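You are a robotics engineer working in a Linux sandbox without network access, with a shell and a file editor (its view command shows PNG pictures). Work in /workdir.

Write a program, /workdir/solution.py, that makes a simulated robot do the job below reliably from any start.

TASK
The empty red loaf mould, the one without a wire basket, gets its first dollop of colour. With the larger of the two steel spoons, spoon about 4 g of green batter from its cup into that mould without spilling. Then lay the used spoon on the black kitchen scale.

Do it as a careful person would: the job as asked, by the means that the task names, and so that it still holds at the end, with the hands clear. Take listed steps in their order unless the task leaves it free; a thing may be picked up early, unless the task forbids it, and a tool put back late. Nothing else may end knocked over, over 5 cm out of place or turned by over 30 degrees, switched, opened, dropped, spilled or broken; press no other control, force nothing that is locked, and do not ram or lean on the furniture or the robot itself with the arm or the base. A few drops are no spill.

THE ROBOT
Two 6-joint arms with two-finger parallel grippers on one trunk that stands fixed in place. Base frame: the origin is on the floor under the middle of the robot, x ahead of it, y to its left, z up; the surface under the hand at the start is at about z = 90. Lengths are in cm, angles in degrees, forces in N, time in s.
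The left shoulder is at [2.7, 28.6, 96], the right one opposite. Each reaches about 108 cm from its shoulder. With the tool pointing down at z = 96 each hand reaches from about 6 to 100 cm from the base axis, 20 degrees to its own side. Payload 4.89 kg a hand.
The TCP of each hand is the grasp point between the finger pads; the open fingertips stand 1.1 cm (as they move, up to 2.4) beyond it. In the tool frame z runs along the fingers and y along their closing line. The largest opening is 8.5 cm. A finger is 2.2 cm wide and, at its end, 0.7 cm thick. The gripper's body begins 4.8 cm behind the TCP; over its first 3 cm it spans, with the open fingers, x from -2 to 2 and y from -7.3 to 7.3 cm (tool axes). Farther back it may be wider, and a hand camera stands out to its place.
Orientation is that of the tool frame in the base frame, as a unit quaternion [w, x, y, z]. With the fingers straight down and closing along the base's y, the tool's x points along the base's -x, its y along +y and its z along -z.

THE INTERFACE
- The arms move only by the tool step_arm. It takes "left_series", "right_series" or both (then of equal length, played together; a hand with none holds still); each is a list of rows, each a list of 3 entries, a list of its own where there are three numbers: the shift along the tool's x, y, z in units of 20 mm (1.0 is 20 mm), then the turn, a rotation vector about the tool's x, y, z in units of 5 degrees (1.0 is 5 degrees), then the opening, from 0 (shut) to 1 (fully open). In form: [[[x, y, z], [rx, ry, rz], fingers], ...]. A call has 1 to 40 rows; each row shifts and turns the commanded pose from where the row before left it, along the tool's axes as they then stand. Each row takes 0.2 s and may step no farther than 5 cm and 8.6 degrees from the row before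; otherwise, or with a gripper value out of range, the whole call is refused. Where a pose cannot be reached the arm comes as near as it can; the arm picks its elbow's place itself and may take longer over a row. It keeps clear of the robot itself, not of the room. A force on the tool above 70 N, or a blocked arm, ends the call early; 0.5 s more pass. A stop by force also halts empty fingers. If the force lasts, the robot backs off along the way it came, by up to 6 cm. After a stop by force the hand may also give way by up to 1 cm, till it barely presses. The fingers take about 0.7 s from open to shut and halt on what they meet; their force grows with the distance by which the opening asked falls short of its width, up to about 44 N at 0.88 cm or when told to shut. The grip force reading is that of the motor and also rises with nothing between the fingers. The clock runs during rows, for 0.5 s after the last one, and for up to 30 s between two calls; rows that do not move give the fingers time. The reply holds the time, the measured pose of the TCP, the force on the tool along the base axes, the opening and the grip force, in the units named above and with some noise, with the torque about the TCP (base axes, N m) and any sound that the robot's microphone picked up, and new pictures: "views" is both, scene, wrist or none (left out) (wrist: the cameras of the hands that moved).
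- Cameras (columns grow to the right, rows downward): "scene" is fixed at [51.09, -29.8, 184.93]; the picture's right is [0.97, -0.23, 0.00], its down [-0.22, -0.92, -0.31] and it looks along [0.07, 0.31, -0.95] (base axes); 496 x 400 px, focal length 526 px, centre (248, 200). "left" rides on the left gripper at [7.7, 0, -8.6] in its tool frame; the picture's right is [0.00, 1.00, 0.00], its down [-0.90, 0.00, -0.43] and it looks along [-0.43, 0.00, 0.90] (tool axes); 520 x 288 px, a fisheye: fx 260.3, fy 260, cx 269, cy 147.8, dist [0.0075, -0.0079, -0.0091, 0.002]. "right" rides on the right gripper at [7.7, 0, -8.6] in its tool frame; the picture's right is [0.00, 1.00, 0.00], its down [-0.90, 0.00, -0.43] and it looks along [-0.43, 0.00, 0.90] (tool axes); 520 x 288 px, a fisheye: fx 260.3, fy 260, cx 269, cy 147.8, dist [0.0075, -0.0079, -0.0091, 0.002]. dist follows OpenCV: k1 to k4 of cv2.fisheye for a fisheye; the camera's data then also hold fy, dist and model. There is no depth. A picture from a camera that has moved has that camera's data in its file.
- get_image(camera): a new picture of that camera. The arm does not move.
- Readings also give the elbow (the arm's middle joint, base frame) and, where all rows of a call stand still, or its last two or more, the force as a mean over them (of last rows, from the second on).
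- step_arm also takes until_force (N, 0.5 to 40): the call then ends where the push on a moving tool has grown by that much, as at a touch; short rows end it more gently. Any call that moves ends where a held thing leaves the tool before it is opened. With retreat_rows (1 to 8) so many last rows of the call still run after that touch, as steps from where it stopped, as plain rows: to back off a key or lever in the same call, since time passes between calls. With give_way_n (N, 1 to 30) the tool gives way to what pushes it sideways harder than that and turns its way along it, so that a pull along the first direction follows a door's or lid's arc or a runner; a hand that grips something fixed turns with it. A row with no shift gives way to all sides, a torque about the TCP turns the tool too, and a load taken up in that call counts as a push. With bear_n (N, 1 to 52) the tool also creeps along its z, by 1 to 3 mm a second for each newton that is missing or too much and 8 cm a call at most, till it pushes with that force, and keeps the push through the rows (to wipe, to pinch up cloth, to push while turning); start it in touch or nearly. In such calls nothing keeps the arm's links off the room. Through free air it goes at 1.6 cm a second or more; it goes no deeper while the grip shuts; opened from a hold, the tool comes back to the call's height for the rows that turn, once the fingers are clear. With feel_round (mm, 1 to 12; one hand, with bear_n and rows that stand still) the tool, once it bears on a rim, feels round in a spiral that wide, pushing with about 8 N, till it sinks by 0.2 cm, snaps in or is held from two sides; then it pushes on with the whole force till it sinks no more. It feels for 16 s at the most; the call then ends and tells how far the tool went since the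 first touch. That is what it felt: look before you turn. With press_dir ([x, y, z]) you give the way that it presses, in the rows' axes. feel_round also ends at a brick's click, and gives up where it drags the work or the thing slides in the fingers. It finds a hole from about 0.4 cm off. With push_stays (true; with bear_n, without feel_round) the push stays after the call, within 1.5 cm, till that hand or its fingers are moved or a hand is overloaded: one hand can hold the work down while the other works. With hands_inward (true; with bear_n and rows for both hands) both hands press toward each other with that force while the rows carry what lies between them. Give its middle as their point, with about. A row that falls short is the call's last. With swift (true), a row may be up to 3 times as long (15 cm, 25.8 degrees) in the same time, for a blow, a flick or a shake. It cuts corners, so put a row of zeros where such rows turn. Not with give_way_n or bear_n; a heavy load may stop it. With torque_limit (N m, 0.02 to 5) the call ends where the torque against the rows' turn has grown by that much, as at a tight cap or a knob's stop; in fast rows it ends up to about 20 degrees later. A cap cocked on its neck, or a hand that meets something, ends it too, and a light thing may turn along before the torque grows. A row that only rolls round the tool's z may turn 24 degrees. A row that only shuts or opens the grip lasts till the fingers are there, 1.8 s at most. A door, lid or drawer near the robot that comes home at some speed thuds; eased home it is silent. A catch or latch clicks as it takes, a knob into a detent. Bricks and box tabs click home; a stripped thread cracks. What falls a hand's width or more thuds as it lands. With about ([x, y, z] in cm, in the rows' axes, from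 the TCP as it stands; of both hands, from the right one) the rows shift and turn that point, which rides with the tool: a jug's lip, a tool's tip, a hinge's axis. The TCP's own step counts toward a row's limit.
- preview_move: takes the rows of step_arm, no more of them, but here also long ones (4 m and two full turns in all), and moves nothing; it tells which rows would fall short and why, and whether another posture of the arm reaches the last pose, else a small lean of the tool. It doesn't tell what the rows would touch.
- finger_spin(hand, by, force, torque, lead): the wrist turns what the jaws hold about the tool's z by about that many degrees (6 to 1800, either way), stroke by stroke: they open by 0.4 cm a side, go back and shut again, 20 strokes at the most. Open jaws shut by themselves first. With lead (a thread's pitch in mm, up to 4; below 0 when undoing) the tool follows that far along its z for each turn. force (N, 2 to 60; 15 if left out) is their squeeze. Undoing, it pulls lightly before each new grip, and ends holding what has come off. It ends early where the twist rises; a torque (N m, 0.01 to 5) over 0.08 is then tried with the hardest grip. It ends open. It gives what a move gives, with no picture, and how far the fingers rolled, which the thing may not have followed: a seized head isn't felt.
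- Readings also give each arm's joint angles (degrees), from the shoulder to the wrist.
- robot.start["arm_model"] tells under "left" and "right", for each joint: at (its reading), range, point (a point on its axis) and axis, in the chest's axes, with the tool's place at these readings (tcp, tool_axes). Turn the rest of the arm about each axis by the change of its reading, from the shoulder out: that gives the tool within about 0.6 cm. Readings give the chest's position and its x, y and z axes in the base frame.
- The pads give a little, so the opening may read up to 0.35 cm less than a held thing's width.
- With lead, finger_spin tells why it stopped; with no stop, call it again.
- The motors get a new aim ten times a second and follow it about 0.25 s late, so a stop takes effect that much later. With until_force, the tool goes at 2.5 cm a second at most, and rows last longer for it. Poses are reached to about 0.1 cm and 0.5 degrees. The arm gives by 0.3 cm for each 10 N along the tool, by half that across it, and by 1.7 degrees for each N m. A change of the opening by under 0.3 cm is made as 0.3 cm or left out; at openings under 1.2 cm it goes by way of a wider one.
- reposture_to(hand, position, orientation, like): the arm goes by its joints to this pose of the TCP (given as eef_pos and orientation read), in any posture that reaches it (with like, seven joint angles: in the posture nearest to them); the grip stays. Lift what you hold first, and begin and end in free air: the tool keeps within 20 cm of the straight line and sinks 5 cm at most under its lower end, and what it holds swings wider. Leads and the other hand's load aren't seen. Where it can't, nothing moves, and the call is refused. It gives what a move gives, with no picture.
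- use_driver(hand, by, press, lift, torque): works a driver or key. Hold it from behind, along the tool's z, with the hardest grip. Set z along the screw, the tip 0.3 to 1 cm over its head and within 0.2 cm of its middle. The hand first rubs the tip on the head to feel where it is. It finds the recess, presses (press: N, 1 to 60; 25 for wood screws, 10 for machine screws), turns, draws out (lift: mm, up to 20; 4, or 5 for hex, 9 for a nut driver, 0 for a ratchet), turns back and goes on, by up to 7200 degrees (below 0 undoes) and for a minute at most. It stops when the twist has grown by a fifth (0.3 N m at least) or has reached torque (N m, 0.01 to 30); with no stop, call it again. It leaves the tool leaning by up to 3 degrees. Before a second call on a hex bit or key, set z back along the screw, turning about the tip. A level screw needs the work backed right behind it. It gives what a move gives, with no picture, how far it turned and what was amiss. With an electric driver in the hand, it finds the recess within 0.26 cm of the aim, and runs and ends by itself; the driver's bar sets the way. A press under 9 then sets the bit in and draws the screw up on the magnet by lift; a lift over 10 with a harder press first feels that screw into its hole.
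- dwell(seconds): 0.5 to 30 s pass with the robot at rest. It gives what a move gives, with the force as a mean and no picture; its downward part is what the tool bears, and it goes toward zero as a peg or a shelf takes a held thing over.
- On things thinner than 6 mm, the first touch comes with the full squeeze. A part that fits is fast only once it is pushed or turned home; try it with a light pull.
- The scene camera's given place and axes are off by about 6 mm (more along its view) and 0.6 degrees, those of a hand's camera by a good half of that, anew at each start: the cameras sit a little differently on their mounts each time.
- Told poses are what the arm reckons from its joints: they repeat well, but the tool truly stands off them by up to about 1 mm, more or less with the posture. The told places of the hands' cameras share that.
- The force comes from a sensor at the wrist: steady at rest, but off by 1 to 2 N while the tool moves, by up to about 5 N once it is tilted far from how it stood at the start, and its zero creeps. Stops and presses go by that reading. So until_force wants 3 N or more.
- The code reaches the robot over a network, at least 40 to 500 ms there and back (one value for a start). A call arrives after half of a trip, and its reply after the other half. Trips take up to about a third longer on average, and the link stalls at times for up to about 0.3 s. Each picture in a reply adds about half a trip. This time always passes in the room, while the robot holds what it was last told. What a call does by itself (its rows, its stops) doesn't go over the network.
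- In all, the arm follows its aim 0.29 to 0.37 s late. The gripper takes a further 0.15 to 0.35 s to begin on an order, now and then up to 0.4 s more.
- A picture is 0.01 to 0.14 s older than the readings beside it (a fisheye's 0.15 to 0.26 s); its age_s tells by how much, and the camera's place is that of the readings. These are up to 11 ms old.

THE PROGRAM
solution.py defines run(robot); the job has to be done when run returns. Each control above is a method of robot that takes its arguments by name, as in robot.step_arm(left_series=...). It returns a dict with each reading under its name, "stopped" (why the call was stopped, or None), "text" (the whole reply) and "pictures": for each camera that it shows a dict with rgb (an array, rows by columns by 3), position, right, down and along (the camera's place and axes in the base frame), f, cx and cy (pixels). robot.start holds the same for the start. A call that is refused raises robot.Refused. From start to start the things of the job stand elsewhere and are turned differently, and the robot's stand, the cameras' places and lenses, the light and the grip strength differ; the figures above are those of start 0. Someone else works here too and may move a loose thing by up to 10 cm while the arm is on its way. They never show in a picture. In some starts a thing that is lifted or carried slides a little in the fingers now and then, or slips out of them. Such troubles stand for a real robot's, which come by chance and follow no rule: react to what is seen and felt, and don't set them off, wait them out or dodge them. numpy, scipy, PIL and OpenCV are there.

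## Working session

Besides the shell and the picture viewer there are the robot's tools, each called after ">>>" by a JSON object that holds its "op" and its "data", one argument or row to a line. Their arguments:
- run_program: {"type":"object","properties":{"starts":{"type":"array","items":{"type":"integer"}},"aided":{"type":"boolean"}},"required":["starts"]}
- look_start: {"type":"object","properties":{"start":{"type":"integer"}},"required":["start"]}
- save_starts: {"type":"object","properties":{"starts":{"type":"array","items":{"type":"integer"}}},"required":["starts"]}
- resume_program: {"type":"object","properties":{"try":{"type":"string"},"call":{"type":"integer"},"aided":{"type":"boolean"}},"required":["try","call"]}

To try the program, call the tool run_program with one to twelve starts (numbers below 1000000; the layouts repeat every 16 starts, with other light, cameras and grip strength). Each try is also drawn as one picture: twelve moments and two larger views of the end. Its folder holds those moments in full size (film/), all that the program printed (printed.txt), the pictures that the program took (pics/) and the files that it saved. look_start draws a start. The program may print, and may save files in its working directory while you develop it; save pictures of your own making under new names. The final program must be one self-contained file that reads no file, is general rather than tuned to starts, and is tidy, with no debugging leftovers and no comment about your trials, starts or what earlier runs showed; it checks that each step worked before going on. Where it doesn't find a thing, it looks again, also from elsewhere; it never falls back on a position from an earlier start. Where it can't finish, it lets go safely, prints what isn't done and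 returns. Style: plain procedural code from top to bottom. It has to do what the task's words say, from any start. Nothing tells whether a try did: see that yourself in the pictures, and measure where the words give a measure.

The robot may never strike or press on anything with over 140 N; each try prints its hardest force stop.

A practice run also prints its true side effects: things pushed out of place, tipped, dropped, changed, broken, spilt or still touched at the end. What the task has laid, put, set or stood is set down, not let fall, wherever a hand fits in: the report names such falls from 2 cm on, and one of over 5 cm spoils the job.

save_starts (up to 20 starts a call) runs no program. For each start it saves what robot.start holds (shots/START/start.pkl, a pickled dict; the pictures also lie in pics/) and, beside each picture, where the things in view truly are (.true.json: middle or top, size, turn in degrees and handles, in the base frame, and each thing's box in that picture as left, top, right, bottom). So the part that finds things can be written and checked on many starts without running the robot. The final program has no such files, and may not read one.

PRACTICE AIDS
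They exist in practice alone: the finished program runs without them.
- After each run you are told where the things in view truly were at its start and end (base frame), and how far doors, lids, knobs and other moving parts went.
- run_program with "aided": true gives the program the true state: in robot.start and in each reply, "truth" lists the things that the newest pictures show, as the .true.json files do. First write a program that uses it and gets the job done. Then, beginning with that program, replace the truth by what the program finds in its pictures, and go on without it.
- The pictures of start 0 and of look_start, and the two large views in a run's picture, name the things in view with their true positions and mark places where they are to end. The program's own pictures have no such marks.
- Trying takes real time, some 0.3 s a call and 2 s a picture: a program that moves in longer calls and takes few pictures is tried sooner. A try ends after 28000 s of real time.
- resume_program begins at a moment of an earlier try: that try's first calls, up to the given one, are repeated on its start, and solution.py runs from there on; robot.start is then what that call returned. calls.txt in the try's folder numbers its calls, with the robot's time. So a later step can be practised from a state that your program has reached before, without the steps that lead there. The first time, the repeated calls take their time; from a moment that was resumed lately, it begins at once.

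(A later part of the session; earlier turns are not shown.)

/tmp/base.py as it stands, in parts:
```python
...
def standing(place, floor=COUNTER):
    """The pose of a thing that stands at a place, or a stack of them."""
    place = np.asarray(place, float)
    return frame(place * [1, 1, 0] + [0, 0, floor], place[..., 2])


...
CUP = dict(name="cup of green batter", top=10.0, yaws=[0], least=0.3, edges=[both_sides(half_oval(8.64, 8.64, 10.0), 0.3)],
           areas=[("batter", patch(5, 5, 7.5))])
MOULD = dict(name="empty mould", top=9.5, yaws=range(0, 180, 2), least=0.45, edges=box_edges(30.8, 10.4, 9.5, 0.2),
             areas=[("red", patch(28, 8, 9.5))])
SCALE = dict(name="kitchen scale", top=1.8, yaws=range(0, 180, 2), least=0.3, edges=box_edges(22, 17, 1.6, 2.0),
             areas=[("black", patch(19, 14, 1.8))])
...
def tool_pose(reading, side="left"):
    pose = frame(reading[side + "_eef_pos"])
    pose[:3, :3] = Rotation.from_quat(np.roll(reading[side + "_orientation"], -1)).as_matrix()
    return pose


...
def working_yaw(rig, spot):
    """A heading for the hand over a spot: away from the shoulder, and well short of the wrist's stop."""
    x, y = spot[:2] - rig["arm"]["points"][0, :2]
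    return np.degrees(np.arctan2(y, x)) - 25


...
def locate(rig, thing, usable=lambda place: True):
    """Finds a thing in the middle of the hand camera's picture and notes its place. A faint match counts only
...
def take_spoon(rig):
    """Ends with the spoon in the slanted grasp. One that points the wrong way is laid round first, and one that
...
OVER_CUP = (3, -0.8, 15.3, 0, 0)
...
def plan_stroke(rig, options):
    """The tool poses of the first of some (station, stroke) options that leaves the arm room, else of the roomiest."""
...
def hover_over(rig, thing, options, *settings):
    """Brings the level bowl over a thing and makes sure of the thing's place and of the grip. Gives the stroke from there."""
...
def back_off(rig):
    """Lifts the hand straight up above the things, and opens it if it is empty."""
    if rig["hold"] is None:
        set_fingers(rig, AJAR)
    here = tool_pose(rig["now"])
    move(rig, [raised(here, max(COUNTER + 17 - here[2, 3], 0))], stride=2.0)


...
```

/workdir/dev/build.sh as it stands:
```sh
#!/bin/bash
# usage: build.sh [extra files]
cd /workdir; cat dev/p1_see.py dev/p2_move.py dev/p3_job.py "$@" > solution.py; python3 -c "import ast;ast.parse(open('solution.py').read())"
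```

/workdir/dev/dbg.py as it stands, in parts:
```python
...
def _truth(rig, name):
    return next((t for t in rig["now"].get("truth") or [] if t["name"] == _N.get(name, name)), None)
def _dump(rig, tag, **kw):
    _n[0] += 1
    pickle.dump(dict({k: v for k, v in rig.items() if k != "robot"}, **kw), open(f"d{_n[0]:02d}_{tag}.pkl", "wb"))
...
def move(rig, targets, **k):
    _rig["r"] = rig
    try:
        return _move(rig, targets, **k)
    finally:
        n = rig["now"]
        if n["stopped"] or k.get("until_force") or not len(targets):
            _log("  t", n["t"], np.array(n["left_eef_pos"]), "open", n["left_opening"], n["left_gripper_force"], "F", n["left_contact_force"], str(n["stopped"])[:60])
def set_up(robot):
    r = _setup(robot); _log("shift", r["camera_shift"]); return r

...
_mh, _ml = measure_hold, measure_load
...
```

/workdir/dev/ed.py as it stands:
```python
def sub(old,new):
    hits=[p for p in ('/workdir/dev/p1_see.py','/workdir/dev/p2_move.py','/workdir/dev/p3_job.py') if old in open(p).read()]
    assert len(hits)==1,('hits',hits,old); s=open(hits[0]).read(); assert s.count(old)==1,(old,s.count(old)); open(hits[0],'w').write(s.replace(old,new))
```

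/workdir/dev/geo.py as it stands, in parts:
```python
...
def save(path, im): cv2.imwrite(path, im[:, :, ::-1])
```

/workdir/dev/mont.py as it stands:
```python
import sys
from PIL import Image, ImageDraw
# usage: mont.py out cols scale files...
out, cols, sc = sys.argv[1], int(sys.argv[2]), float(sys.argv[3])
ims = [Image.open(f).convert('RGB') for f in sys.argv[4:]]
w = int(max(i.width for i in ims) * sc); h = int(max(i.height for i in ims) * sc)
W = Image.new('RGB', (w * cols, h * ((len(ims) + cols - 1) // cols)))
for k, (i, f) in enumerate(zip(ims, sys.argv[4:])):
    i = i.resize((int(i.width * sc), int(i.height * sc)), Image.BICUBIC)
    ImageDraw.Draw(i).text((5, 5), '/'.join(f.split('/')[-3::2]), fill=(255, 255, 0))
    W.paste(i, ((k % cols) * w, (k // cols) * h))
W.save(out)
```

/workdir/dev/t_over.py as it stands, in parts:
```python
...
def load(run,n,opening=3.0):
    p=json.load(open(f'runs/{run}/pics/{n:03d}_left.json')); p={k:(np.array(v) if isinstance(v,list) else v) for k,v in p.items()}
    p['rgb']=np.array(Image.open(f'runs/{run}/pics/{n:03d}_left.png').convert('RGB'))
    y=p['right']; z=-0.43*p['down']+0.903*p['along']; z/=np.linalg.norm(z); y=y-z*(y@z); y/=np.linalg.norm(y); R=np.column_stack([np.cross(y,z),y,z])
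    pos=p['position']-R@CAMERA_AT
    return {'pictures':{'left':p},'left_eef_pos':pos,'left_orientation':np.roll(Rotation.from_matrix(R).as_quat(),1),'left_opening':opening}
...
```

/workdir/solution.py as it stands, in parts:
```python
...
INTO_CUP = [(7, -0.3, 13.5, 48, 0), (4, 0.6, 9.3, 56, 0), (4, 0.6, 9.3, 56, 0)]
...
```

>>> {"op": "run_program", "data": {
  "starts": [13,3,30],
  "aided": true
}}

```text
start 13: the program ran to its end; ended at 361 s after 93 calls; force stops 0; side effects: dessert spoon is still touched; something was spilt; picture: runs/039_start13/film.png
truly, at the start (base frame, cm): spoon middle [72.0, 46.1, 90.9], turned -38.0 degrees; cup of green batter middle [66.1, 12.1, 95.0], turned -167.0 degrees; empty loaf mould middle [90.0, 10.0, 94.7], turned -90.0 degrees; kitchen scale pan top [81.8, -22.0, 91.8], turned -90.0 degrees; kitchen scale tare button middle [71.4, -27.5, 91.9], slid to -0.0 (shut 0.0, open 0.2); kitchen scale middle [80.0, -22.0, 90.9], turned -90.0 degrees
truly, at the end (base frame, cm): spoon middle [67.7, 18.1, 104.5], turned -97.0 degrees; cup of green batter middle [66.8, 10.7, 95.0], turned -167.0 degrees; empty loaf mould middle [90.0, 10.0, 94.7], turned -90.0 degrees; kitchen scale pan top [81.8, -22.0, 91.8], turned -90.0 degrees; pink spatula spoon middle [96.2, 35.8, 90.4], turned -47.0 degrees; kitchen scale middle [80.0, -22.0, 90.9], turned -90.0 degrees
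truly, parts that move: kitchen scale tare button slides from 0 (shut) to 2 (open) mm: -0 at the start, -0 to -0 on the way, -0 at the end; top left drawer unit drawer slides from 0 (shut) to 475 (open) mm: 0 at the start, 0 to 0 on the way, 0 at the end
the spoon is no longer where it was seen
A 0.0 g2.7; As 0.0 0.0 0.0 g3.2; Ab 0.1 g2.3; B0 0.1 g0.4; At 0.0 g3.2; B 0.0 g3.3
A 0.1 g3.0; As 0.0 0.0 0.0 g3.2; Ab 0.1 g2.4; B0 0.1 g1.5; At 0.1 g3.1; B 0.0 g1.5
A 0.1 g3.2; As 0.0 0.0 0.1 g2.8; Ab 0.1 g2.9; B0 0.1 g1.4; At 0.1 g3.0; B 0.0 g1.8
A 0.0 g3.3; As 0.0 0.1 0.1 g3.1; Ab 0.0 g2.8; B0 0.1 g1.7; At 0.1 g3.0; B 0.1 g2.1
A 0.1 g3.3; As 0.0 0.0 0.0 g2.8; Ab 0.0 g3.2; B0 0.1 g1.8; At 0.0 g3.7; B 0.1 g2.1

start 3: the program ran to its end; ended at 349 s after 93 calls; force stops 0; side effects: spilled 4 ml or g; dessert spoon is still touched; something was spilt; picture: runs/039_start3/film.png
truly, at the start (base frame, cm): spoon middle [79.5, 56.4, 90.9], turned -36.0 degrees; cup of green batter middle [72.0, 10.0, 95.0], turned 122.0 degrees; empty loaf mould middle [86.5, 8.5, 94.7], turned -83.0 degrees; kitchen scale pan top [76.8, -22.0, 91.8], turned -90.0 degrees; kitchen scale tare button middle [66.4, -27.5, 91.9], slid to -0.0 (shut 0.0, open 0.2); kitchen scale middle [75.0, -22.0, 90.9], turned -90.0 degrees; pink spatula spoon middle [91.2, 35.8, 90.4], turned -47.0 degrees
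truly, at the end (base frame, cm): spoon middle [73.3, 16.2, 104.6], turned -97.0 degrees; cup of green batter middle [72.5, 8.7, 95.0], turned 123.0 degrees; empty loaf mould middle [86.5, 8.5, 94.7], turned -83.0 degrees; kitchen scale pan top [76.8, -22.0, 91.8], turned -90.0 degrees; pink spatula spoon middle [91.2, 35.8, 90.4], turned -47.0 degrees; wire basket middle [106.4, 10.2, 95.7], turned -79.0 degrees; rainbow soap loaf middle [106.5, 10.0, 95.2]; loaf mould middle [106.5, 10.0, 95.3], turned -79.0 degrees; kitchen scale middle [75.0, -22.0, 90.9], turned -90.0 degrees
truly, parts that move: kitchen scale tare button slides from 0 (shut) to 2 (open) mm: -0 at the start, -0 to -0 on the way, -0 at the end; top left drawer unit drawer slides from 0 (shut) to 475 (open) mm: 0 at the start, 0 to 0 on the way, 0 at the end; dial turns from 0 (shut) to 355 (open) degrees: 0 at the start, 0 to 0 on the way, 0 at the end; second left drawer unit drawer slides from 0 (shut) to 475 (open) mm: 0 at the start, 0 to 0 on the way, 0 at the end
the spoon is no longer where it was seen
A 0.1 g2.9; As 0.0 0.0 0.0 g3.0; Ab 0.0 g3.2; B0 0.0 g2.3; At 0.0 g3.4; B 0.1 g3.4
A 0.0 g3.2; As 0.0 0.0 0.1 g2.8; Ab 0.0 g3.2; B0 -0.1 g2.0; At 0.1 g3.6; B -0.0 g2.0
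A 0.1 g3.8; As 0.0 0.0 0.0 g3.3; Ab 0.1 g2.7; B0 0.1 g1.9; At 0.1 g3.3; B 0.0 g1.9
A 0.1 g3.2; As 0.0 0.0 0.1 g3.3; Ab 0.1 g3.2; B0 0.1 g3.0; At 0.0 g3.5; B 0.0 g3.7
A 0.0 g3.2; As 0.0 0.1 0.1 g3.4; Ab 0.0 g2.7; B0 0.0 g3.0; At 0.0 g3.8; B 0.4/0.0 g3.4

start 30: the program ran to its end; ended at 426 s after 114 calls; force stops 0; side effects: dessert spoon is still touched; something was spilt; picture: runs/039_start30/film.png
truly, at the start (base frame, cm): spoon middle [62.6, 52.8, 90.9], turned 127.0 degrees; cup of green batter middle [61.7, -7.0, 95.0], turned -110.0 degrees; empty loaf mould middle [88.5, 1.7, 94.7], turned -92.0 degrees; kitchen scale pan top [76.8, -27.0, 91.8], turned -90.0 degrees; kitchen scale tare button middle [66.4, -32.5, 91.9], slid to -0.0 (shut 0.0, open 0.2); kitchen scale middle [75.0, -27.0, 90.9], turned -90.0 degrees
truly, at the end (base frame, cm): spoon middle [64.4, -0.4, 104.5], turned -111.0 degrees; cup of green batter middle [61.7, -7.1, 95.0], turned -110.0 degrees; empty loaf mould middle [88.5, 1.7, 94.7], turned -92.0 degrees; kitchen scale pan top [76.8, -27.0, 91.8], turned -90.0 degrees; kitchen scale middle [75.0, -27.0, 90.9], turned -90.0 degrees; kitchen scale tare button middle [66.4, -32.5, 91.9], slid to -0.0 (shut 0.0, open 0.2); wire basket middle [106.4, 5.2, 95.7], turned -79.0 degrees; rainbow soap loaf middle [106.5, 5.0, 95.2]; loaf mould middle [106.5, 5.0, 95.3], turned -79.0 degrees; pink spatula spoon middle [91.2, 30.8, 90.4], turned -47.0 degrees
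truly, parts that move: kitchen scale tare button slides from 0 (shut) to 2 (open) mm: -0 at the start, -0 to -0 on the way, -0 at the end; top left drawer unit drawer slides from 0 (shut) to 475 (open) mm: 0 at the start, 0 to 0 on the way, 0 at the end; emulsifying disc turns from 0 (shut) to 360 (open) degrees: 0 at the start, 0 to 0 on the way, 0 at the end; second left drawer unit drawer slides from 0 (shut) to 475 (open) mm: 0 at the start, 0 to 0 on the way, 0 at the end; dial turns from 0 (shut) to 355 (open) degrees: 0 at the start, 0 to 0 on the way, 0 at the end
A 0.0 g2.8; As 0.0 0.0 0.0 g3.4; Ab 0.0 g2.8; B0 0.0 g1.6; At 0.0 g3.7; B 0.0 g2.2
A 0.0 g3.2; As 0.0 0.0 0.0 g3.0; Ab 0.0 g3.1; B0 0.0 g1.6; At 0.0 g3.0; B 0.0 g1.0
A 0.0 g3.7; As 0.0 0.0 0.0 g3.1; Ab 0.0 g3.1; B0 0.0 g2.0; At 0.0 g2.9; B 0.0 g2.0
A 0.0 g3.1; As 0.0 0.0 0.0 g3.4; Ab 0.0 g3.2; B0 0.0 g2.0; At 0.1 g2.9; B 0.0 g2.0
A 0.0 g3.5; As 0.0 0.0 0.0 g3.6; Ab 0.0 g3.6; B0 0.0 g2.2; At 0.0 g3.4; B 0.0 g2.1
```

```bash
cd /workdir; python3 dev/mont.py v/a.png 4 0.9 $(ls runs/039_start3/pics/*left.png | tail -12) 
```

```text
(no output)
```

View /workdir/v/a.png

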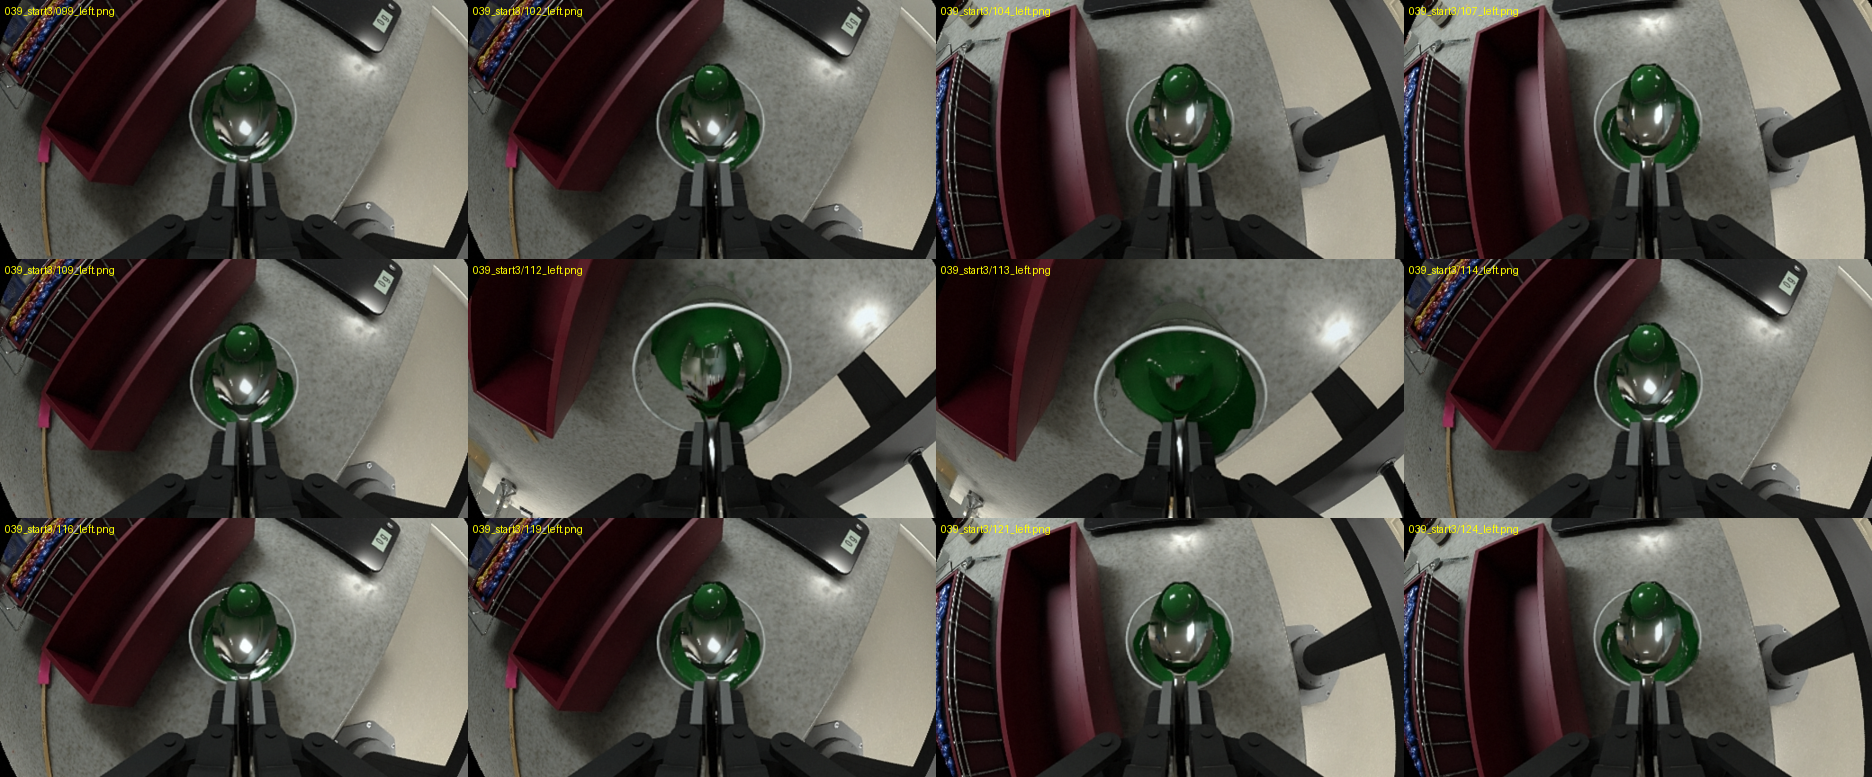

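```bash
cd /workdir; cat > dev/y5.py <<'E'


def K(*keys): return [(n, a, h, p, 0) for n, a, h, p in keys]
EMPTY = K((8, 0, 13.5, 56), (10, 0, 13.5, 56))
A = K((7, -0.2, 11.5, 45), (3, 0.3, 8.4, 53), (5, 0.3, 8.4, 53), (2, 0.9, 7.5, 52), (3, 1, 6.7, 50), (3, 1, 6.7, 50), (1, 0.8, 7.8, 48), (1, 0.1, 8.8, 42), (3, -0.5, 11.2, 21))
def scoop(rig):
    def options(rig, keys):
        cup = rig["places"][CUP["name"]]
        for turn in (0, -15, 12, -30, -45, -60):
            yield standing([*cup[:2], working_yaw(rig, cup) + turn]), [OVER_CUP, *keys, OVER_CUP]
    for i in range(14):
        if i: move(rig, plan_stroke(rig, options(rig, EMPTY)))
        path = hover_over(rig, CUP, options, A)
        true = np.array(_truth(rig, "cup of green batter")["centre"][:2]); h = (path[0] @ rig["hold"])[:2, 0]
        cuts = () if i % 3 == 0 else (8, 14, 23) if i % 3 == 1 else (23,)
        out = ["e%.1f" % ((rig["places"][CUP["name"]][:2] - true) @ h)]
        for a, b in zip((0, *cuts), (*cuts, len(path))):
            move(rig, path[a:b], look=True)
            c = _truth(rig, "cup of green batter"); d = np.array(c["centre"][:2]) - true
            out.append("%.1f" % (d @ h) + ("/%.1f" % (d @ [-h[1], h[0]]) if np.abs(d).max() > 0.25 else "") + ("t%d" % c["tilt"] if c["tilt"] else ""))
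            if np.abs(d).max() > 0.25: _dump(rig, "push"); out.append("err%.2f" % np.linalg.norm(tool_pose(rig["now"])[:3, 3] - path[b - 1][:3, 3]))
        print(" ".join(out), "g%.1f" % _ml(rig), end="; ")
def run(robot):
    rig = set_up(robot)
    for attempt in range(8):
        try:
            if attempt: back_off(rig)
            for thing in (SCALE, MOULD, CUP):
                if thing["name"] not in rig["places"]: locate(rig, thing)
            if rig["hold"] is None: take_spoon(rig)
            scoop(rig); return
        except Setback as s: print(s)
E
dev/build.sh dev/dbg.py dev/y5.py
```

```text
(no output)
```

>>> {"op": "run_program", "data": {
  "starts": [13],
  "aided": true
}}

```text
start 13: the program ran to its end; ended at 312 s after 80 calls; force stops 0; side effects: dessert spoon is still touched; something was spilt; picture: runs/040_start13/film.png
truly, at the start (base frame, cm): spoon middle [72.0, 46.1, 90.9], turned -38.0 degrees; cup of green batter middle [66.1, 12.1, 95.0], turned -167.0 degrees; empty loaf mould middle [90.0, 10.0, 94.7], turned -90.0 degrees; kitchen scale pan top [81.8, -22.0, 91.8], turned -90.0 degrees; kitchen scale tare button middle [71.4, -27.5, 91.9], slid to -0.0 (shut 0.0, open 0.2); kitchen scale middle [80.0, -22.0, 90.9], turned -90.0 degrees
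truly, at the end (base frame, cm): spoon middle [64.8, 13.0, 104.5], turned -53.0 degrees; cup of green batter middle [69.2, 7.3, 95.0], turned 177.0 degrees; empty loaf mould middle [90.0, 10.0, 94.7], turned -90.0 degrees; kitchen scale pan top [81.8, -22.0, 91.8], turned -90.0 degrees; kitchen scale middle [80.0, -22.0, 90.9], turned -90.0 degrees; pink spatula spoon middle [96.2, 35.8, 90.4], turned -47.0 degrees; kitchen scale tare button middle [71.4, -27.5, 91.9], slid to -0.0 (shut 0.0, open 0.2)
truly, parts that move: kitchen scale tare button slides from 0 (shut) to 2 (open) mm: -0 at the start, -0 to -0 on the way, -0 at the end; top left drawer unit drawer slides from 0 (shut) to 475 (open) mm: 0 at the start, 0 to 0 on the way, 0 at the end
e0.3 0.0 g3.2; e0.6 0.0 0.0 0.0 0.0 g2.7; e0.4 0.0 0.0 g3.2; e0.4 1.5/-0.0 err0.06 g1.7; e0.4 0.0 0.0 0.1 0.1 g2.8; e0.3 0.0 0.1 g2.2; e0.4 0.0 g2.7; e0.3 0.0 0.0 0.0 0.0 g3.2; e0.4 0.1 0.1 g3.2; e0.4 1.6/-0.4 err0.05 g1.5; e0.3 0.0 0.0 0.0 0.0 g2.5; e0.4 3.0/-0.1t1 err0.47 2.4/-0.2 err0.39 g0.3; e0.4 0.0 g4.2; e0.3 0.0 0.0 0.1 0.1 g2.5;
```

```bash
cd /workdir; ls -la --time-style=full-iso runs/040_start13/*push* runs/040_start13/d01* runs/040_start13/film.png; python3 - <<'E'
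import pickle,glob,numpy as np
from PIL import Image
fs=sorted(glob.glob('/workdir/runs/040_start13/d*_push.pkl')); W=Image.new('RGB',(2*780,2*432))
for i,f in enumerate(fs):
    r=pickle.load(open(f,'rb')); n=r['now']; T={t['name']:t for t in n['truth']}
    print(f[-14:],n['t'],n['left_eef_pos'],n['left_contact_force'],n['left_ft_torque'],n['left_opening'],n['stopped'],T['cup of green batter']['centre'],T['spoon']['centre'],T['spoon']['tilt'],r['slip'].round(1))
    print('   ',n['text'][:400].replace('\n',' | '))
    W.paste(Image.fromarray(n['pictures']['left']['rgb']).resize((780,432),Image.BICUBIC),(780*(i%2),432*(i//2)))
W.save('/workdir/v/a.png')
E
cat runs/040_start13/calls.txt | tail -62 | awk '{printf "%s:%.1f ", $1, $2-p; p=$2}'
```

```text
-rw-r--r-- 1 agent agent  454466 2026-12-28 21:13:38.932084045 +0000 runs/040_start13/d01_find_scale.pkl
-rw-r--r-- 1 agent agent  454154 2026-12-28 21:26:52.881477025 +0000 runs/040_start13/d15_push.pkl
-rw-r--r-- 1 agent agent  454280 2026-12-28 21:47:52.219410944 +0000 runs/040_start13/d31_push.pkl
-rw-r--r-- 1 agent agent  454286 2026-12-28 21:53:54.883355840 +0000 runs/040_start13/d36_push.pkl
-rw-r--r-- 1 agent agent  454482 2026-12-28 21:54:37.549798582 +0000 runs/040_start13/d37_push.pkl
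-rw-r--r-- 1 agent agent 1342170 1970-01-01 00:00:00.000000000 +0000 runs/040_start13/film.png
3/d15_push.pkl 114.2 [62.17, 17.03, 106.49] [-0.4, -0.1, -2.2] [-0.05, -0.18, 0.03] 0.68 None [67.0, 10.9, 95.0] [61.6, 17.7, 104.6] 4 [0. 0. 0. 0. 0. 0.]
    t: 114.2 | left_eef_pos: [62.17, 17.03, 106.49] | left_orientation: [0.147, 0.847, -0.408, 0.308] | left_contact_force: [-0.4, -0.1, -2.2] | left_mean force: [-0.2, -0.37, -1.57] | left_ft_torque: [-0.05, -0.18, 0.03] | left_opening: 0.68 | left_gripper_force: 41.8 | left_joint angles: [-0.6, 3.4, 0.0, 113.8, 144.6, 59.7, 135.5] | left_elbow: [8.5, 41.31, 138.41] | right_eef_pos: [35.96, -58.0, 119.99] | right_orientat
3/d31_push.pkl 230.4 [63.27, 15.75, 106.48] [-0.1, 0.0, -2.3] [-0.06, -0.14, 0.01] 0.64 None [67.8, 9.3, 95.0] [62.8, 16.4, 104.5] 4 [0. 0. 0. 0. 0. 0.]
    t: 230.4 | left_eef_pos: [63.27, 15.75, 106.48] | left_orientation: [0.152, 0.843, -0.414, 0.308] | left_contact_force: [-0.1, 0.0, -2.3] | left_mean force: [-0.11, -0.29, -1.45] | left_ft_torque: [-0.06, -0.14, 0.01] | left_opening: 0.64 | left_gripper_force: 42.2 | left_joint angles: [0.6, 5.6, 0.0, 111.6, 144.9, 59.6, 136.0] | left_elbow: [10.09, 41.3, 138.3] | right_eef_pos: [35.97, -58.0, 119.99] | right_orientati
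3/d36_push.pkl 265.6 [66.92, 10.38, 102.4] [-1.6, 0.1, 9.8] [-0.09, -0.06, -0.01] 0.64 None [69.5, 6.8, 94.9] [65.8, 12.0, 101.7] 49 [0. 0. 0. 0. 0. 0.]
    t: 265.6 | left_eef_pos: [66.92, 10.38, 102.4] | left_orientation: [-0.039, 0.892, -0.444, -0.073] | left_contact_force: [-1.6, 0.1, 9.8] | left_mean force: [-1.47, -0.03, 9.34] | left_ft_torque: [-0.09, -0.06, -0.01] | left_opening: 0.64 | left_gripper_force: 41.9 | left_joint angles: [18.1, 31.4, 0.0, 65.4, 89.1, 95.5, 145.6] | left_elbow: [26.78, 34.4, 132.31] | right_eef_pos: [35.94, -58.01, 120.0] | right_orientat
3/d37_push.pkl 268.7 [63.93, 14.37, 106.06] [0.1, -0.5, -2.0] [0.01, -0.1, 0.02] 0.64 None [69.1, 7.3, 95.0] [63.5, 15.0, 104.1] 3 [0. 0. 0. 0. 0. 0.]
    t: 268.7 | left_eef_pos: [63.93, 14.37, 106.06] | left_orientation: [0.153, 0.843, -0.418, 0.301] | left_contact_force: [0.1, -0.5, -2.0] | left_mean force: [0.09, -0.48, -1.54] | left_ft_torque: [0.01, -0.1, 0.02] | left_opening: 0.64 | left_gripper_force: 42.7 | left_joint angles: [2.2, 7.6, 0.0, 109.7, 144.6, 60.3, 136.8] | left_elbow: [11.6, 41.11, 138.1] | right_eef_pos: [35.96, -58.0, 119.99] | right_orientation:
19:65.8 20:1.5 21:3.5 22:2.5 23:3.1 24:3.1 25:7.0 26:1.4 27:6.5 28:3.1 29:6.9 30:1.5 31:8.3 32:6.9 33:1.4 34:3.2 35:3.0 36:3.5 37:2.5 38:3.1 39:3.1 40:6.9 41:1.4 42:6.5 43:3.1 44:6.9 45:1.4 46:8.2 47:7.0 48:1.4 49:3.4 50:2.6 51:3.1 52:3.1 53:6.9 54:1.4 55:6.5 56:3.1 57:6.9 58:1.4 59:8.3 60:6.9 61:1.5 62:3.3 63:2.6 64:3.1 65:3.1 66:6.9 67:1.4 68:6.4 69:3.1 70:6.9 71:1.5 72:3.3 73:3.0 74:8.2 75:6.8 76:1.5 77:3.5 78:2.5 79:3.1 80:3.1 
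```

View /workdir/v/a.png

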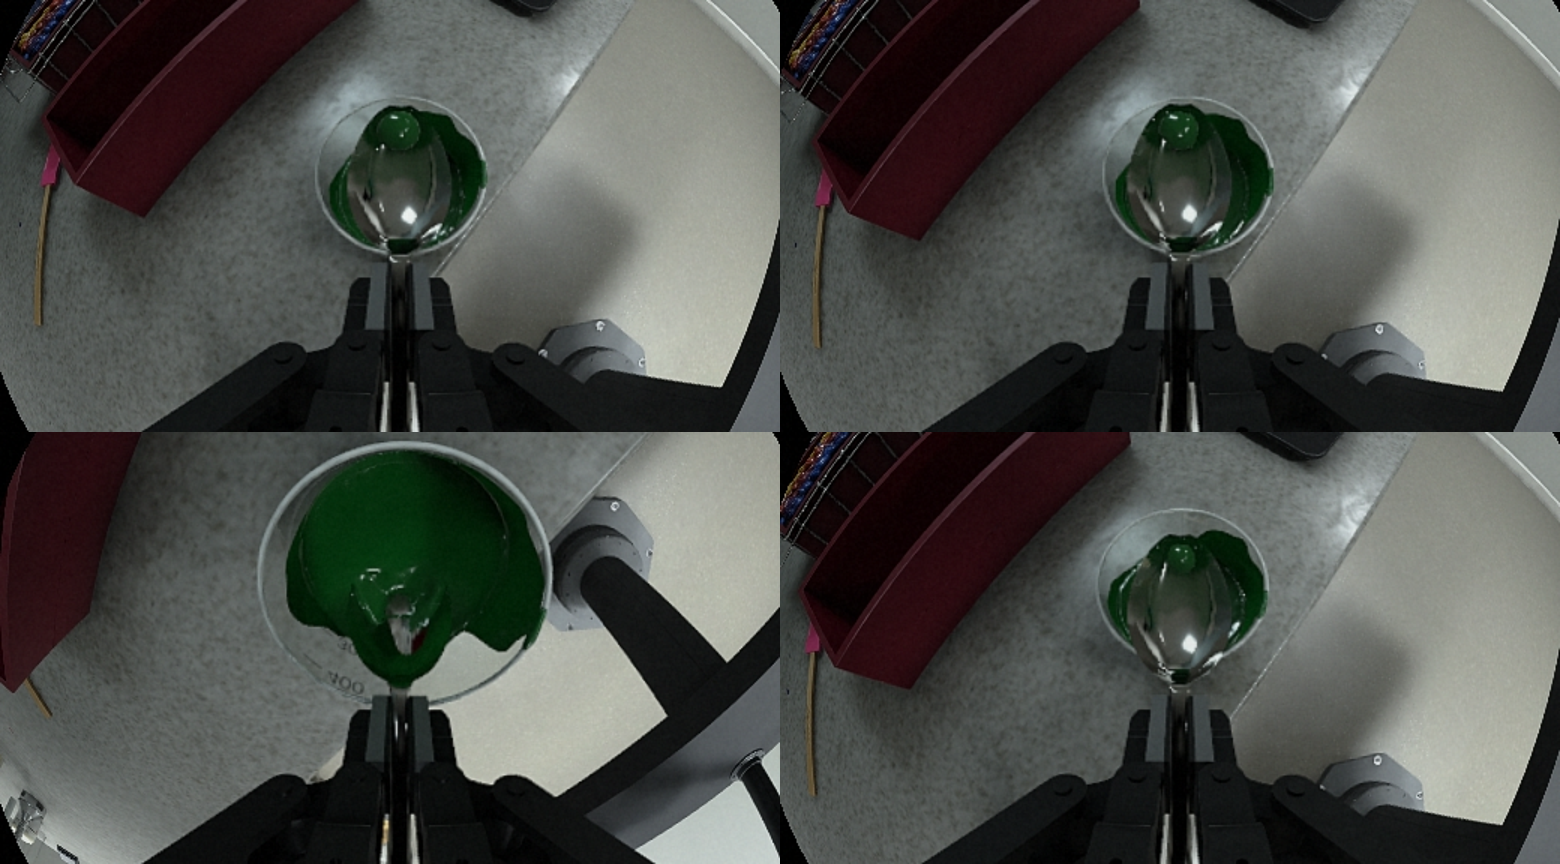

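```bash
cd /workdir/dev; python3 - <<'E'
from ed import sub
sub('''INTO_CUP = [(7, -0.3, 13.5, 48, 0), (4, 0.6, 9.3, 56, 0), (4, 0.6, 9.3, 56, 0)]
OUT_OF_CUP = [(1, 0.95, 7.7, 52, 0), (1, 0.3, 8.8, 45, 0), (4, -0.5, 11.4, 17, 0)]
''','''TILTED = (7, -0.5, 13.7, 50, 0)
IN_CUP = (6, 0.35, 9.3, 56, 0)
OUT_OF_CUP = [(1, 0.7, 7.7, 52, 0), (1, 0.05, 8.8, 45, 0), (4, -0.7, 11.4, 17, 0)]
''')
sub("[(3, 1.15, height, 56, 0)] * 2","[(3, 0.9, height, 56, 0)] * 2")
sub("[OVER_CUP, *INTO_CUP, *dip, *OUT_OF_CUP, OVER_CUP]","[OVER_CUP, TILTED, IN_CUP, *dip, *OUT_OF_CUP, OVER_CUP]")
sub('''    """Dips till the spoon holds the right amount: each centimetre deeper brings up some three grams more."""
    height = 6.48
    for attempt in range(10):
        move(rig, hover_over(rig, CUP, ways_to_dip, height), look=True)
''','''    """Dips till the spoon holds the right amount: each centimetre deeper brings up some three grams more.
    The arm settles above the rim and again inside it, since the cup is narrow and light."""
    height = 6.45
    for attempt in range(10):
        tilt, enter, dip = np.split(hover_over(rig, CUP, ways_to_dip, height), np.cumsum([1 + TILTED[0], IN_CUP[0]]))
        move(rig, tilt, rest=1)
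        move(rig, enter, rest=2)
        move(rig, dip, look=True)
''')
E
cd ..; dev/build.sh; time OMP_NUM_THREADS=1 python3 dev/mock.py 0 3 7 2>&1 | tail -20; wc -l solution.py; awk 'length>140' solution.py | wc -l
```

```text
0 t 124 calls 45 worst (np.float64(0.7), 120) unreach 0 end [  0.8   1.2 -50. ] [] The batter
3 t 92 calls 32 worst (np.float64(1.2), 60) unreach 0 end [  0.8   1.2 -50. ] [] The batter
7 t 137 calls 45 worst (np.float64(1.0), 131) unreach 0 end [  0.8   1.2 -50. ] [] The batter
915 solution.py
0
real	0m15.792s
user	0m14.770s
sys	0m0.654s
```

>>> {"op": "run_program", "data": {
  "starts": [122,123,124,125,126,127]
}}

```text
start 122: the program ran to its end; ended at 153 s after 48 calls; force stops 0; side effects: none; picture: runs/041_start122/film.png
truly, at the start (base frame, cm): spoon middle [77.1, 56.3, 90.9], turned -177.0 degrees; cup of green batter middle [56.0, 5.0, 95.0], turned 93.0 degrees; empty loaf mould middle [80.9, 6.6, 94.7], turned 87.0 degrees; kitchen scale pan top [71.8, -22.0, 91.8], turned -90.0 degrees; kitchen scale tare button middle [61.4, -27.5, 91.9], slid to -0.0 (shut 0.0, open 0.2); kitchen scale middle [70.0, -22.0, 90.9], turned -90.0 degrees
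truly, at the end (base frame, cm): spoon middle [71.2, -20.6, 92.7], turned -50.0 degrees; cup of green batter middle [56.0, 5.0, 95.0], turned 93.0 degrees; empty loaf mould middle [80.9, 6.6, 94.7], turned 87.0 degrees; kitchen scale pan top [71.8, -22.0, 91.8], turned -90.0 degrees; kitchen scale middle [70.0, -22.0, 90.9], turned -90.0 degrees; kitchen scale tare button middle [61.4, -27.5, 91.9], slid to -0.0 (shut 0.0, open 0.2); wire basket middle [101.4, 10.2, 95.7], turned -79.0 degrees; rainbow soap loaf middle [101.5, 9.9, 95.2]; loaf mould middle [101.5, 10.0, 95.3], turned -79.0 degrees
truly, parts that move: kitchen scale tare button slides from 0 (shut) to 2 (open) mm: -0 at the start, -0 to -0 on the way, -0 at the end; dial turns from 0 (shut) to 355 (open) degrees: 0 at the start, 0 to 0 on the way, 0 at the end; second left drawer unit drawer slides from 0 (shut) to 475 (open) mm: 0 at the start, 0 to 0 on the way, 0 at the end
The spoon holds about 3.8 g of batter.
The batter is in the mould and the spoon lies on the scale.

start 123: the program ran to its end; ended at 140 s after 45 calls; force stops 0; side effects: none; picture: runs/041_start123/film.png
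truly, at the start (base frame, cm): spoon middle [59.3, 22.3, 90.9], turned 88.0 degrees; cup of green batter middle [69.6, 15.5, 95.0], turned 94.0 degrees; empty loaf mould middle [82.5, 2.4, 94.7], turned 95.0 degrees; kitchen scale pan top [76.8, -27.0, 91.8], turned -90.0 degrees; kitchen scale tare button middle [66.4, -32.5, 91.9], slid to -0.0 (shut 0.0, open 0.2); kitchen scale middle [75.0, -27.0, 90.9], turned -90.0 degrees
truly, at the end (base frame, cm): spoon middle [75.9, -26.1, 92.7], turned -50.0 degrees; cup of green batter middle [69.6, 15.5, 95.0], turned 95.0 degrees; empty loaf mould middle [82.5, 2.4, 94.7], turned 95.0 degrees; kitchen scale pan top [76.8, -27.0, 91.8], turned -90.0 degrees; kitchen scale middle [75.0, -27.0, 90.9], turned -90.0 degrees; kitchen scale tare button middle [66.4, -32.5, 91.9], slid to -0.0 (shut 0.0, open 0.2); wire basket middle [106.4, 5.2, 95.7], turned -79.0 degrees; rainbow soap loaf middle [106.5, 5.0, 95.2]; loaf mould middle [106.5, 5.0, 95.3], turned -79.0 degrees
truly, parts that move: kitchen scale tare button slides from 0 (shut) to 2 (open) mm: -0 at the start, -0 to -0 on the way, -0 at the end; left bench cupboard door turns from 0 (shut) to 108 (open) degrees: 0 at the start, 0 to 0 on the way, 0 at the end
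The spoon holds about 3.8 g of batter.
The batter is in the mould and the spoon lies on the scale.

start 124: the program ran to its end; ended at 169 s after 55 calls; force stops 0; side effects: none; picture: runs/041_start124/film.png
truly, at the start (base frame, cm): spoon middle [72.2, 35.8, 90.9], turned 55.0 degrees; cup of green batter middle [61.0, 12.2, 95.0], turned -17.0 degrees; empty loaf mould middle [82.0, 1.7, 94.7], turned 91.0 degrees; kitchen scale pan top [76.8, -27.0, 91.8], turned -90.0 degrees; kitchen scale tare button middle [66.4, -32.5, 91.9], slid to -0.0 (shut 0.0, open 0.2); pink spatula spoon middle [91.2, 30.8, 90.4], turned -47.0 degrees; kitchen scale middle [75.0, -27.0, 90.9], turned -90.0 degrees
truly, at the end (base frame, cm): spoon middle [75.5, -26.1, 92.7], turned -49.0 degrees; cup of green batter middle [61.0, 12.2, 95.0], turned -17.0 degrees; empty loaf mould middle [82.0, 1.7, 94.7], turned 91.0 degrees; kitchen scale pan top [76.8, -27.0, 91.8], turned -90.0 degrees; kitchen scale middle [75.0, -27.0, 90.9], turned -90.0 degrees; kitchen scale tare button middle [66.4, -32.5, 91.9], slid to -0.0 (shut 0.0, open 0.2); wire basket middle [106.4, 5.2, 95.7], turned -79.0 degrees; rainbow soap loaf middle [106.5, 5.0, 95.2]; loaf mould middle [106.5, 5.0, 95.3], turned -79.0 degrees; teal spatula spoon middle [98.0, -37.5, 90.4], turned 6.0 degrees
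truly, parts that move: kitchen scale tare button slides from 0 (shut) to 2 (open) mm: -0 at the start, -0 to -0 on the way, -0 at the end; top left drawer unit drawer slides from 0 (shut) to 475 (open) mm: 0 at the start, 0 to 0 on the way, 0 at the end
Setback: the spoon is no longer where it was seen
The spoon holds about 3.9 g of batter.
The batter is in the mould and the spoon lies on the scale.

start 125: the program ran to its end; ended at 100 s after 31 calls; force stops 0; side effects: none; picture: runs/041_start125/film.png
truly, at the start (base frame, cm): spoon middle [72.0, 46.1, 90.9], turned -38.0 degrees; cup of green batter middle [66.1, 12.1, 95.0], turned -167.0 degrees; empty loaf mould middle [90.0, 10.0, 94.7], turned -90.0 degrees; kitchen scale pan top [81.8, -22.0, 91.8], turned -90.0 degrees; kitchen scale tare button middle [71.4, -27.5, 91.9], slid to -0.0 (shut 0.0, open 0.2); kitchen scale middle [80.0, -22.0, 90.9], turned -90.0 degrees
truly, at the end (base frame, cm): spoon middle [81.2, -20.6, 92.7], turned -61.0 degrees; cup of green batter middle [66.1, 12.1, 95.0], turned -167.0 degrees; empty loaf mould middle [90.0, 10.0, 94.7], turned -90.0 degrees; kitchen scale pan top [81.8, -22.0, 91.8], turned -90.0 degrees; kitchen scale middle [80.0, -22.0, 90.9], turned -90.0 degrees; kitchen scale tare button middle [71.4, -27.5, 91.9], slid to -0.0 (shut 0.0, open 0.2); wire basket middle [111.4, 10.2, 95.7], turned -79.0 degrees
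truly, parts that move: kitchen scale tare button slides from 0 (shut) to 2 (open) mm: -0 at the start, -0 to -0 on the way, -0 at the end; top left drawer unit drawer slides from 0 (shut) to 475 (open) mm: 0 at the start, 0 to 0 on the way, 0 at the end
The spoon holds about 3.9 g of batter.
The batter is in the mould and the spoon lies on the scale.

start 126: the program ran to its end; ended at 181 s after 58 calls; force stops 0; side effects: none; picture: runs/041_start126/film.png
truly, at the start (base frame, cm): spoon middle [62.6, 52.8, 90.9], turned 127.0 degrees; cup of green batter middle [61.7, -7.0, 95.0], turned -110.0 degrees; empty loaf mould middle [88.5, 1.7, 94.7], turned -92.0 degrees; kitchen scale pan top [76.8, -27.0, 91.8], turned -90.0 degrees; kitchen scale tare button middle [66.4, -32.5, 91.9], slid to -0.0 (shut 0.0, open 0.2); kitchen scale middle [75.0, -27.0, 90.9], turned -90.0 degrees
truly, at the end (base frame, cm): spoon middle [76.8, -25.5, 92.7], turned -71.0 degrees; cup of green batter middle [61.7, -7.1, 95.0], turned -110.0 degrees; empty loaf mould middle [88.5, 1.7, 94.7], turned -92.0 degrees; kitchen scale pan top [76.8, -27.0, 91.8], turned -90.0 degrees; kitchen scale middle [75.0, -27.0, 90.9], turned -90.0 degrees; kitchen scale tare button middle [66.4, -32.5, 91.9], slid to -0.0 (shut 0.0, open 0.2); wire basket middle [106.4, 5.2, 95.7], turned -79.0 degrees; rainbow soap loaf middle [106.5, 4.9, 95.2]; loaf mould middle [106.5, 5.0, 95.3], turned -79.0 degrees; teal spatula spoon middle [98.0, -37.5, 90.4], turned 6.0 degrees
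truly, parts that move: kitchen scale tare button slides from 0 (shut) to 2 (open) mm: -0 at the start, -0 to -0 on the way, -0 at the end; top left drawer unit drawer slides from 0 (shut) to 475 (open) mm: 0 at the start, 0 to 0 on the way, 0 at the end; emulsifying disc turns from 0 (shut) to 360 (open) degrees: 0 at the start, 0 to 0 on the way, 0 at the end; dial turns from 0 (shut) to 355 (open) degrees: 0 at the start, 0 to 0 on the way, 0 at the end; second left drawer unit drawer slides from 0 (shut) to 475 (open) mm: 0 at the start, 0 to 0 on the way, 0 at the end
Setback: the spoon is no longer where it was seen
The spoon holds about 4.2 g of batter.
The batter is in the mould and the spoon lies on the scale.

start 127: the program ran to its end; ended at 205 s after 62 calls; force stops 0; side effects: none; picture: runs/041_start127/film.png
truly, at the start (base frame, cm): spoon middle [65.5, 34.7, 90.9], turned 40.0 degrees; cup of green batter middle [65.3, -4.5, 95.0], turned 3.0 degrees; empty loaf mould middle [84.8, -2.6, 94.7], turned 103.0 degrees; kitchen scale pan top [76.8, -32.0, 91.8], turned -90.0 degrees; kitchen scale tare button middle [66.4, -37.5, 91.9], slid to -0.0 (shut 0.0, open 0.2); kitchen scale middle [75.0, -32.0, 90.9], turned -90.0 degrees
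truly, at the end (base frame, cm): spoon middle [75.8, -30.9, 92.7], turned -50.0 degrees; cup of green batter middle [65.3, -4.5, 95.0], turned 3.0 degrees; empty loaf mould middle [84.8, -2.6, 94.7], turned 103.0 degrees; kitchen scale pan top [76.8, -32.0, 91.8], turned -90.0 degrees; kitchen scale middle [75.0, -32.0, 90.9], turned -90.0 degrees; kitchen scale tare button middle [66.4, -37.5, 91.9], slid to -0.0 (shut 0.0, open 0.2); wire basket middle [106.4, 0.2, 95.7], turned -79.0 degrees; rainbow soap loaf middle [106.5, -0.1, 95.2]; loaf mould middle [106.5, 0.0, 95.3], turned -79.0 degrees; teal spatula spoon middle [98.0, -42.5, 90.4], turned 6.0 degrees
truly, parts that move: kitchen scale tare button slides from 0 (shut) to 2 (open) mm: -0 at the start, -0 to -0 on the way, -0 at the end; top left drawer unit drawer slides from 0 (shut) to 475 (open) mm: 0 at the start, 0 to 0 on the way, 0 at the end
Setback: the spoon is no longer where it was seen
The spoon holds about 3.7 g of batter.
The batter is in the mould and the spoon lies on the scale.
```

```bash
cd /workdir; mkdir -p old/v5; cp solution.py dev/p[123]_*.py old/v5/
```

```text
(no output)
```

```bash
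cd /workdir; cat > dev/v_end.py <<'E'
import sys,glob
from PIL import Image, ImageDraw
ds=sorted(glob.glob(f'/workdir/runs/{sys.argv[1]}_start*'))[int(sys.argv[2]) if len(sys.argv)>2 else 0:][:6]
W=Image.new('RGB',(3*620,2*560))
for k,d in enumerate(ds):
    x,y=620*(k%3),560*(k//3)
    f=Image.open(sorted(glob.glob(d+'/film/*.png'))[-1]).convert('RGB'); W.paste(f.resize((434,350)),(x,y))
    L=sorted(glob.glob(d+'/pics/*left.png'))
    for j,(n,box) in enumerate(((-4,(190,50,350,210)),(-3,(140,0,400,260)))): W.paste(Image.open(L[n]).convert('RGB').crop(box).resize((175,175),Image.BICUBIC),(x+436,y+175*j))
    W.paste(Image.open(L[-1]).convert('RGB').resize((370,205)),(x,y+351))
    ImageDraw.Draw(W).text((x+4,y+4),d[-12:],fill=(255,255,0))
W.save('/workdir/v/a.png')
E
python3 dev/v_end.py 041
```

```text
(no output)
```

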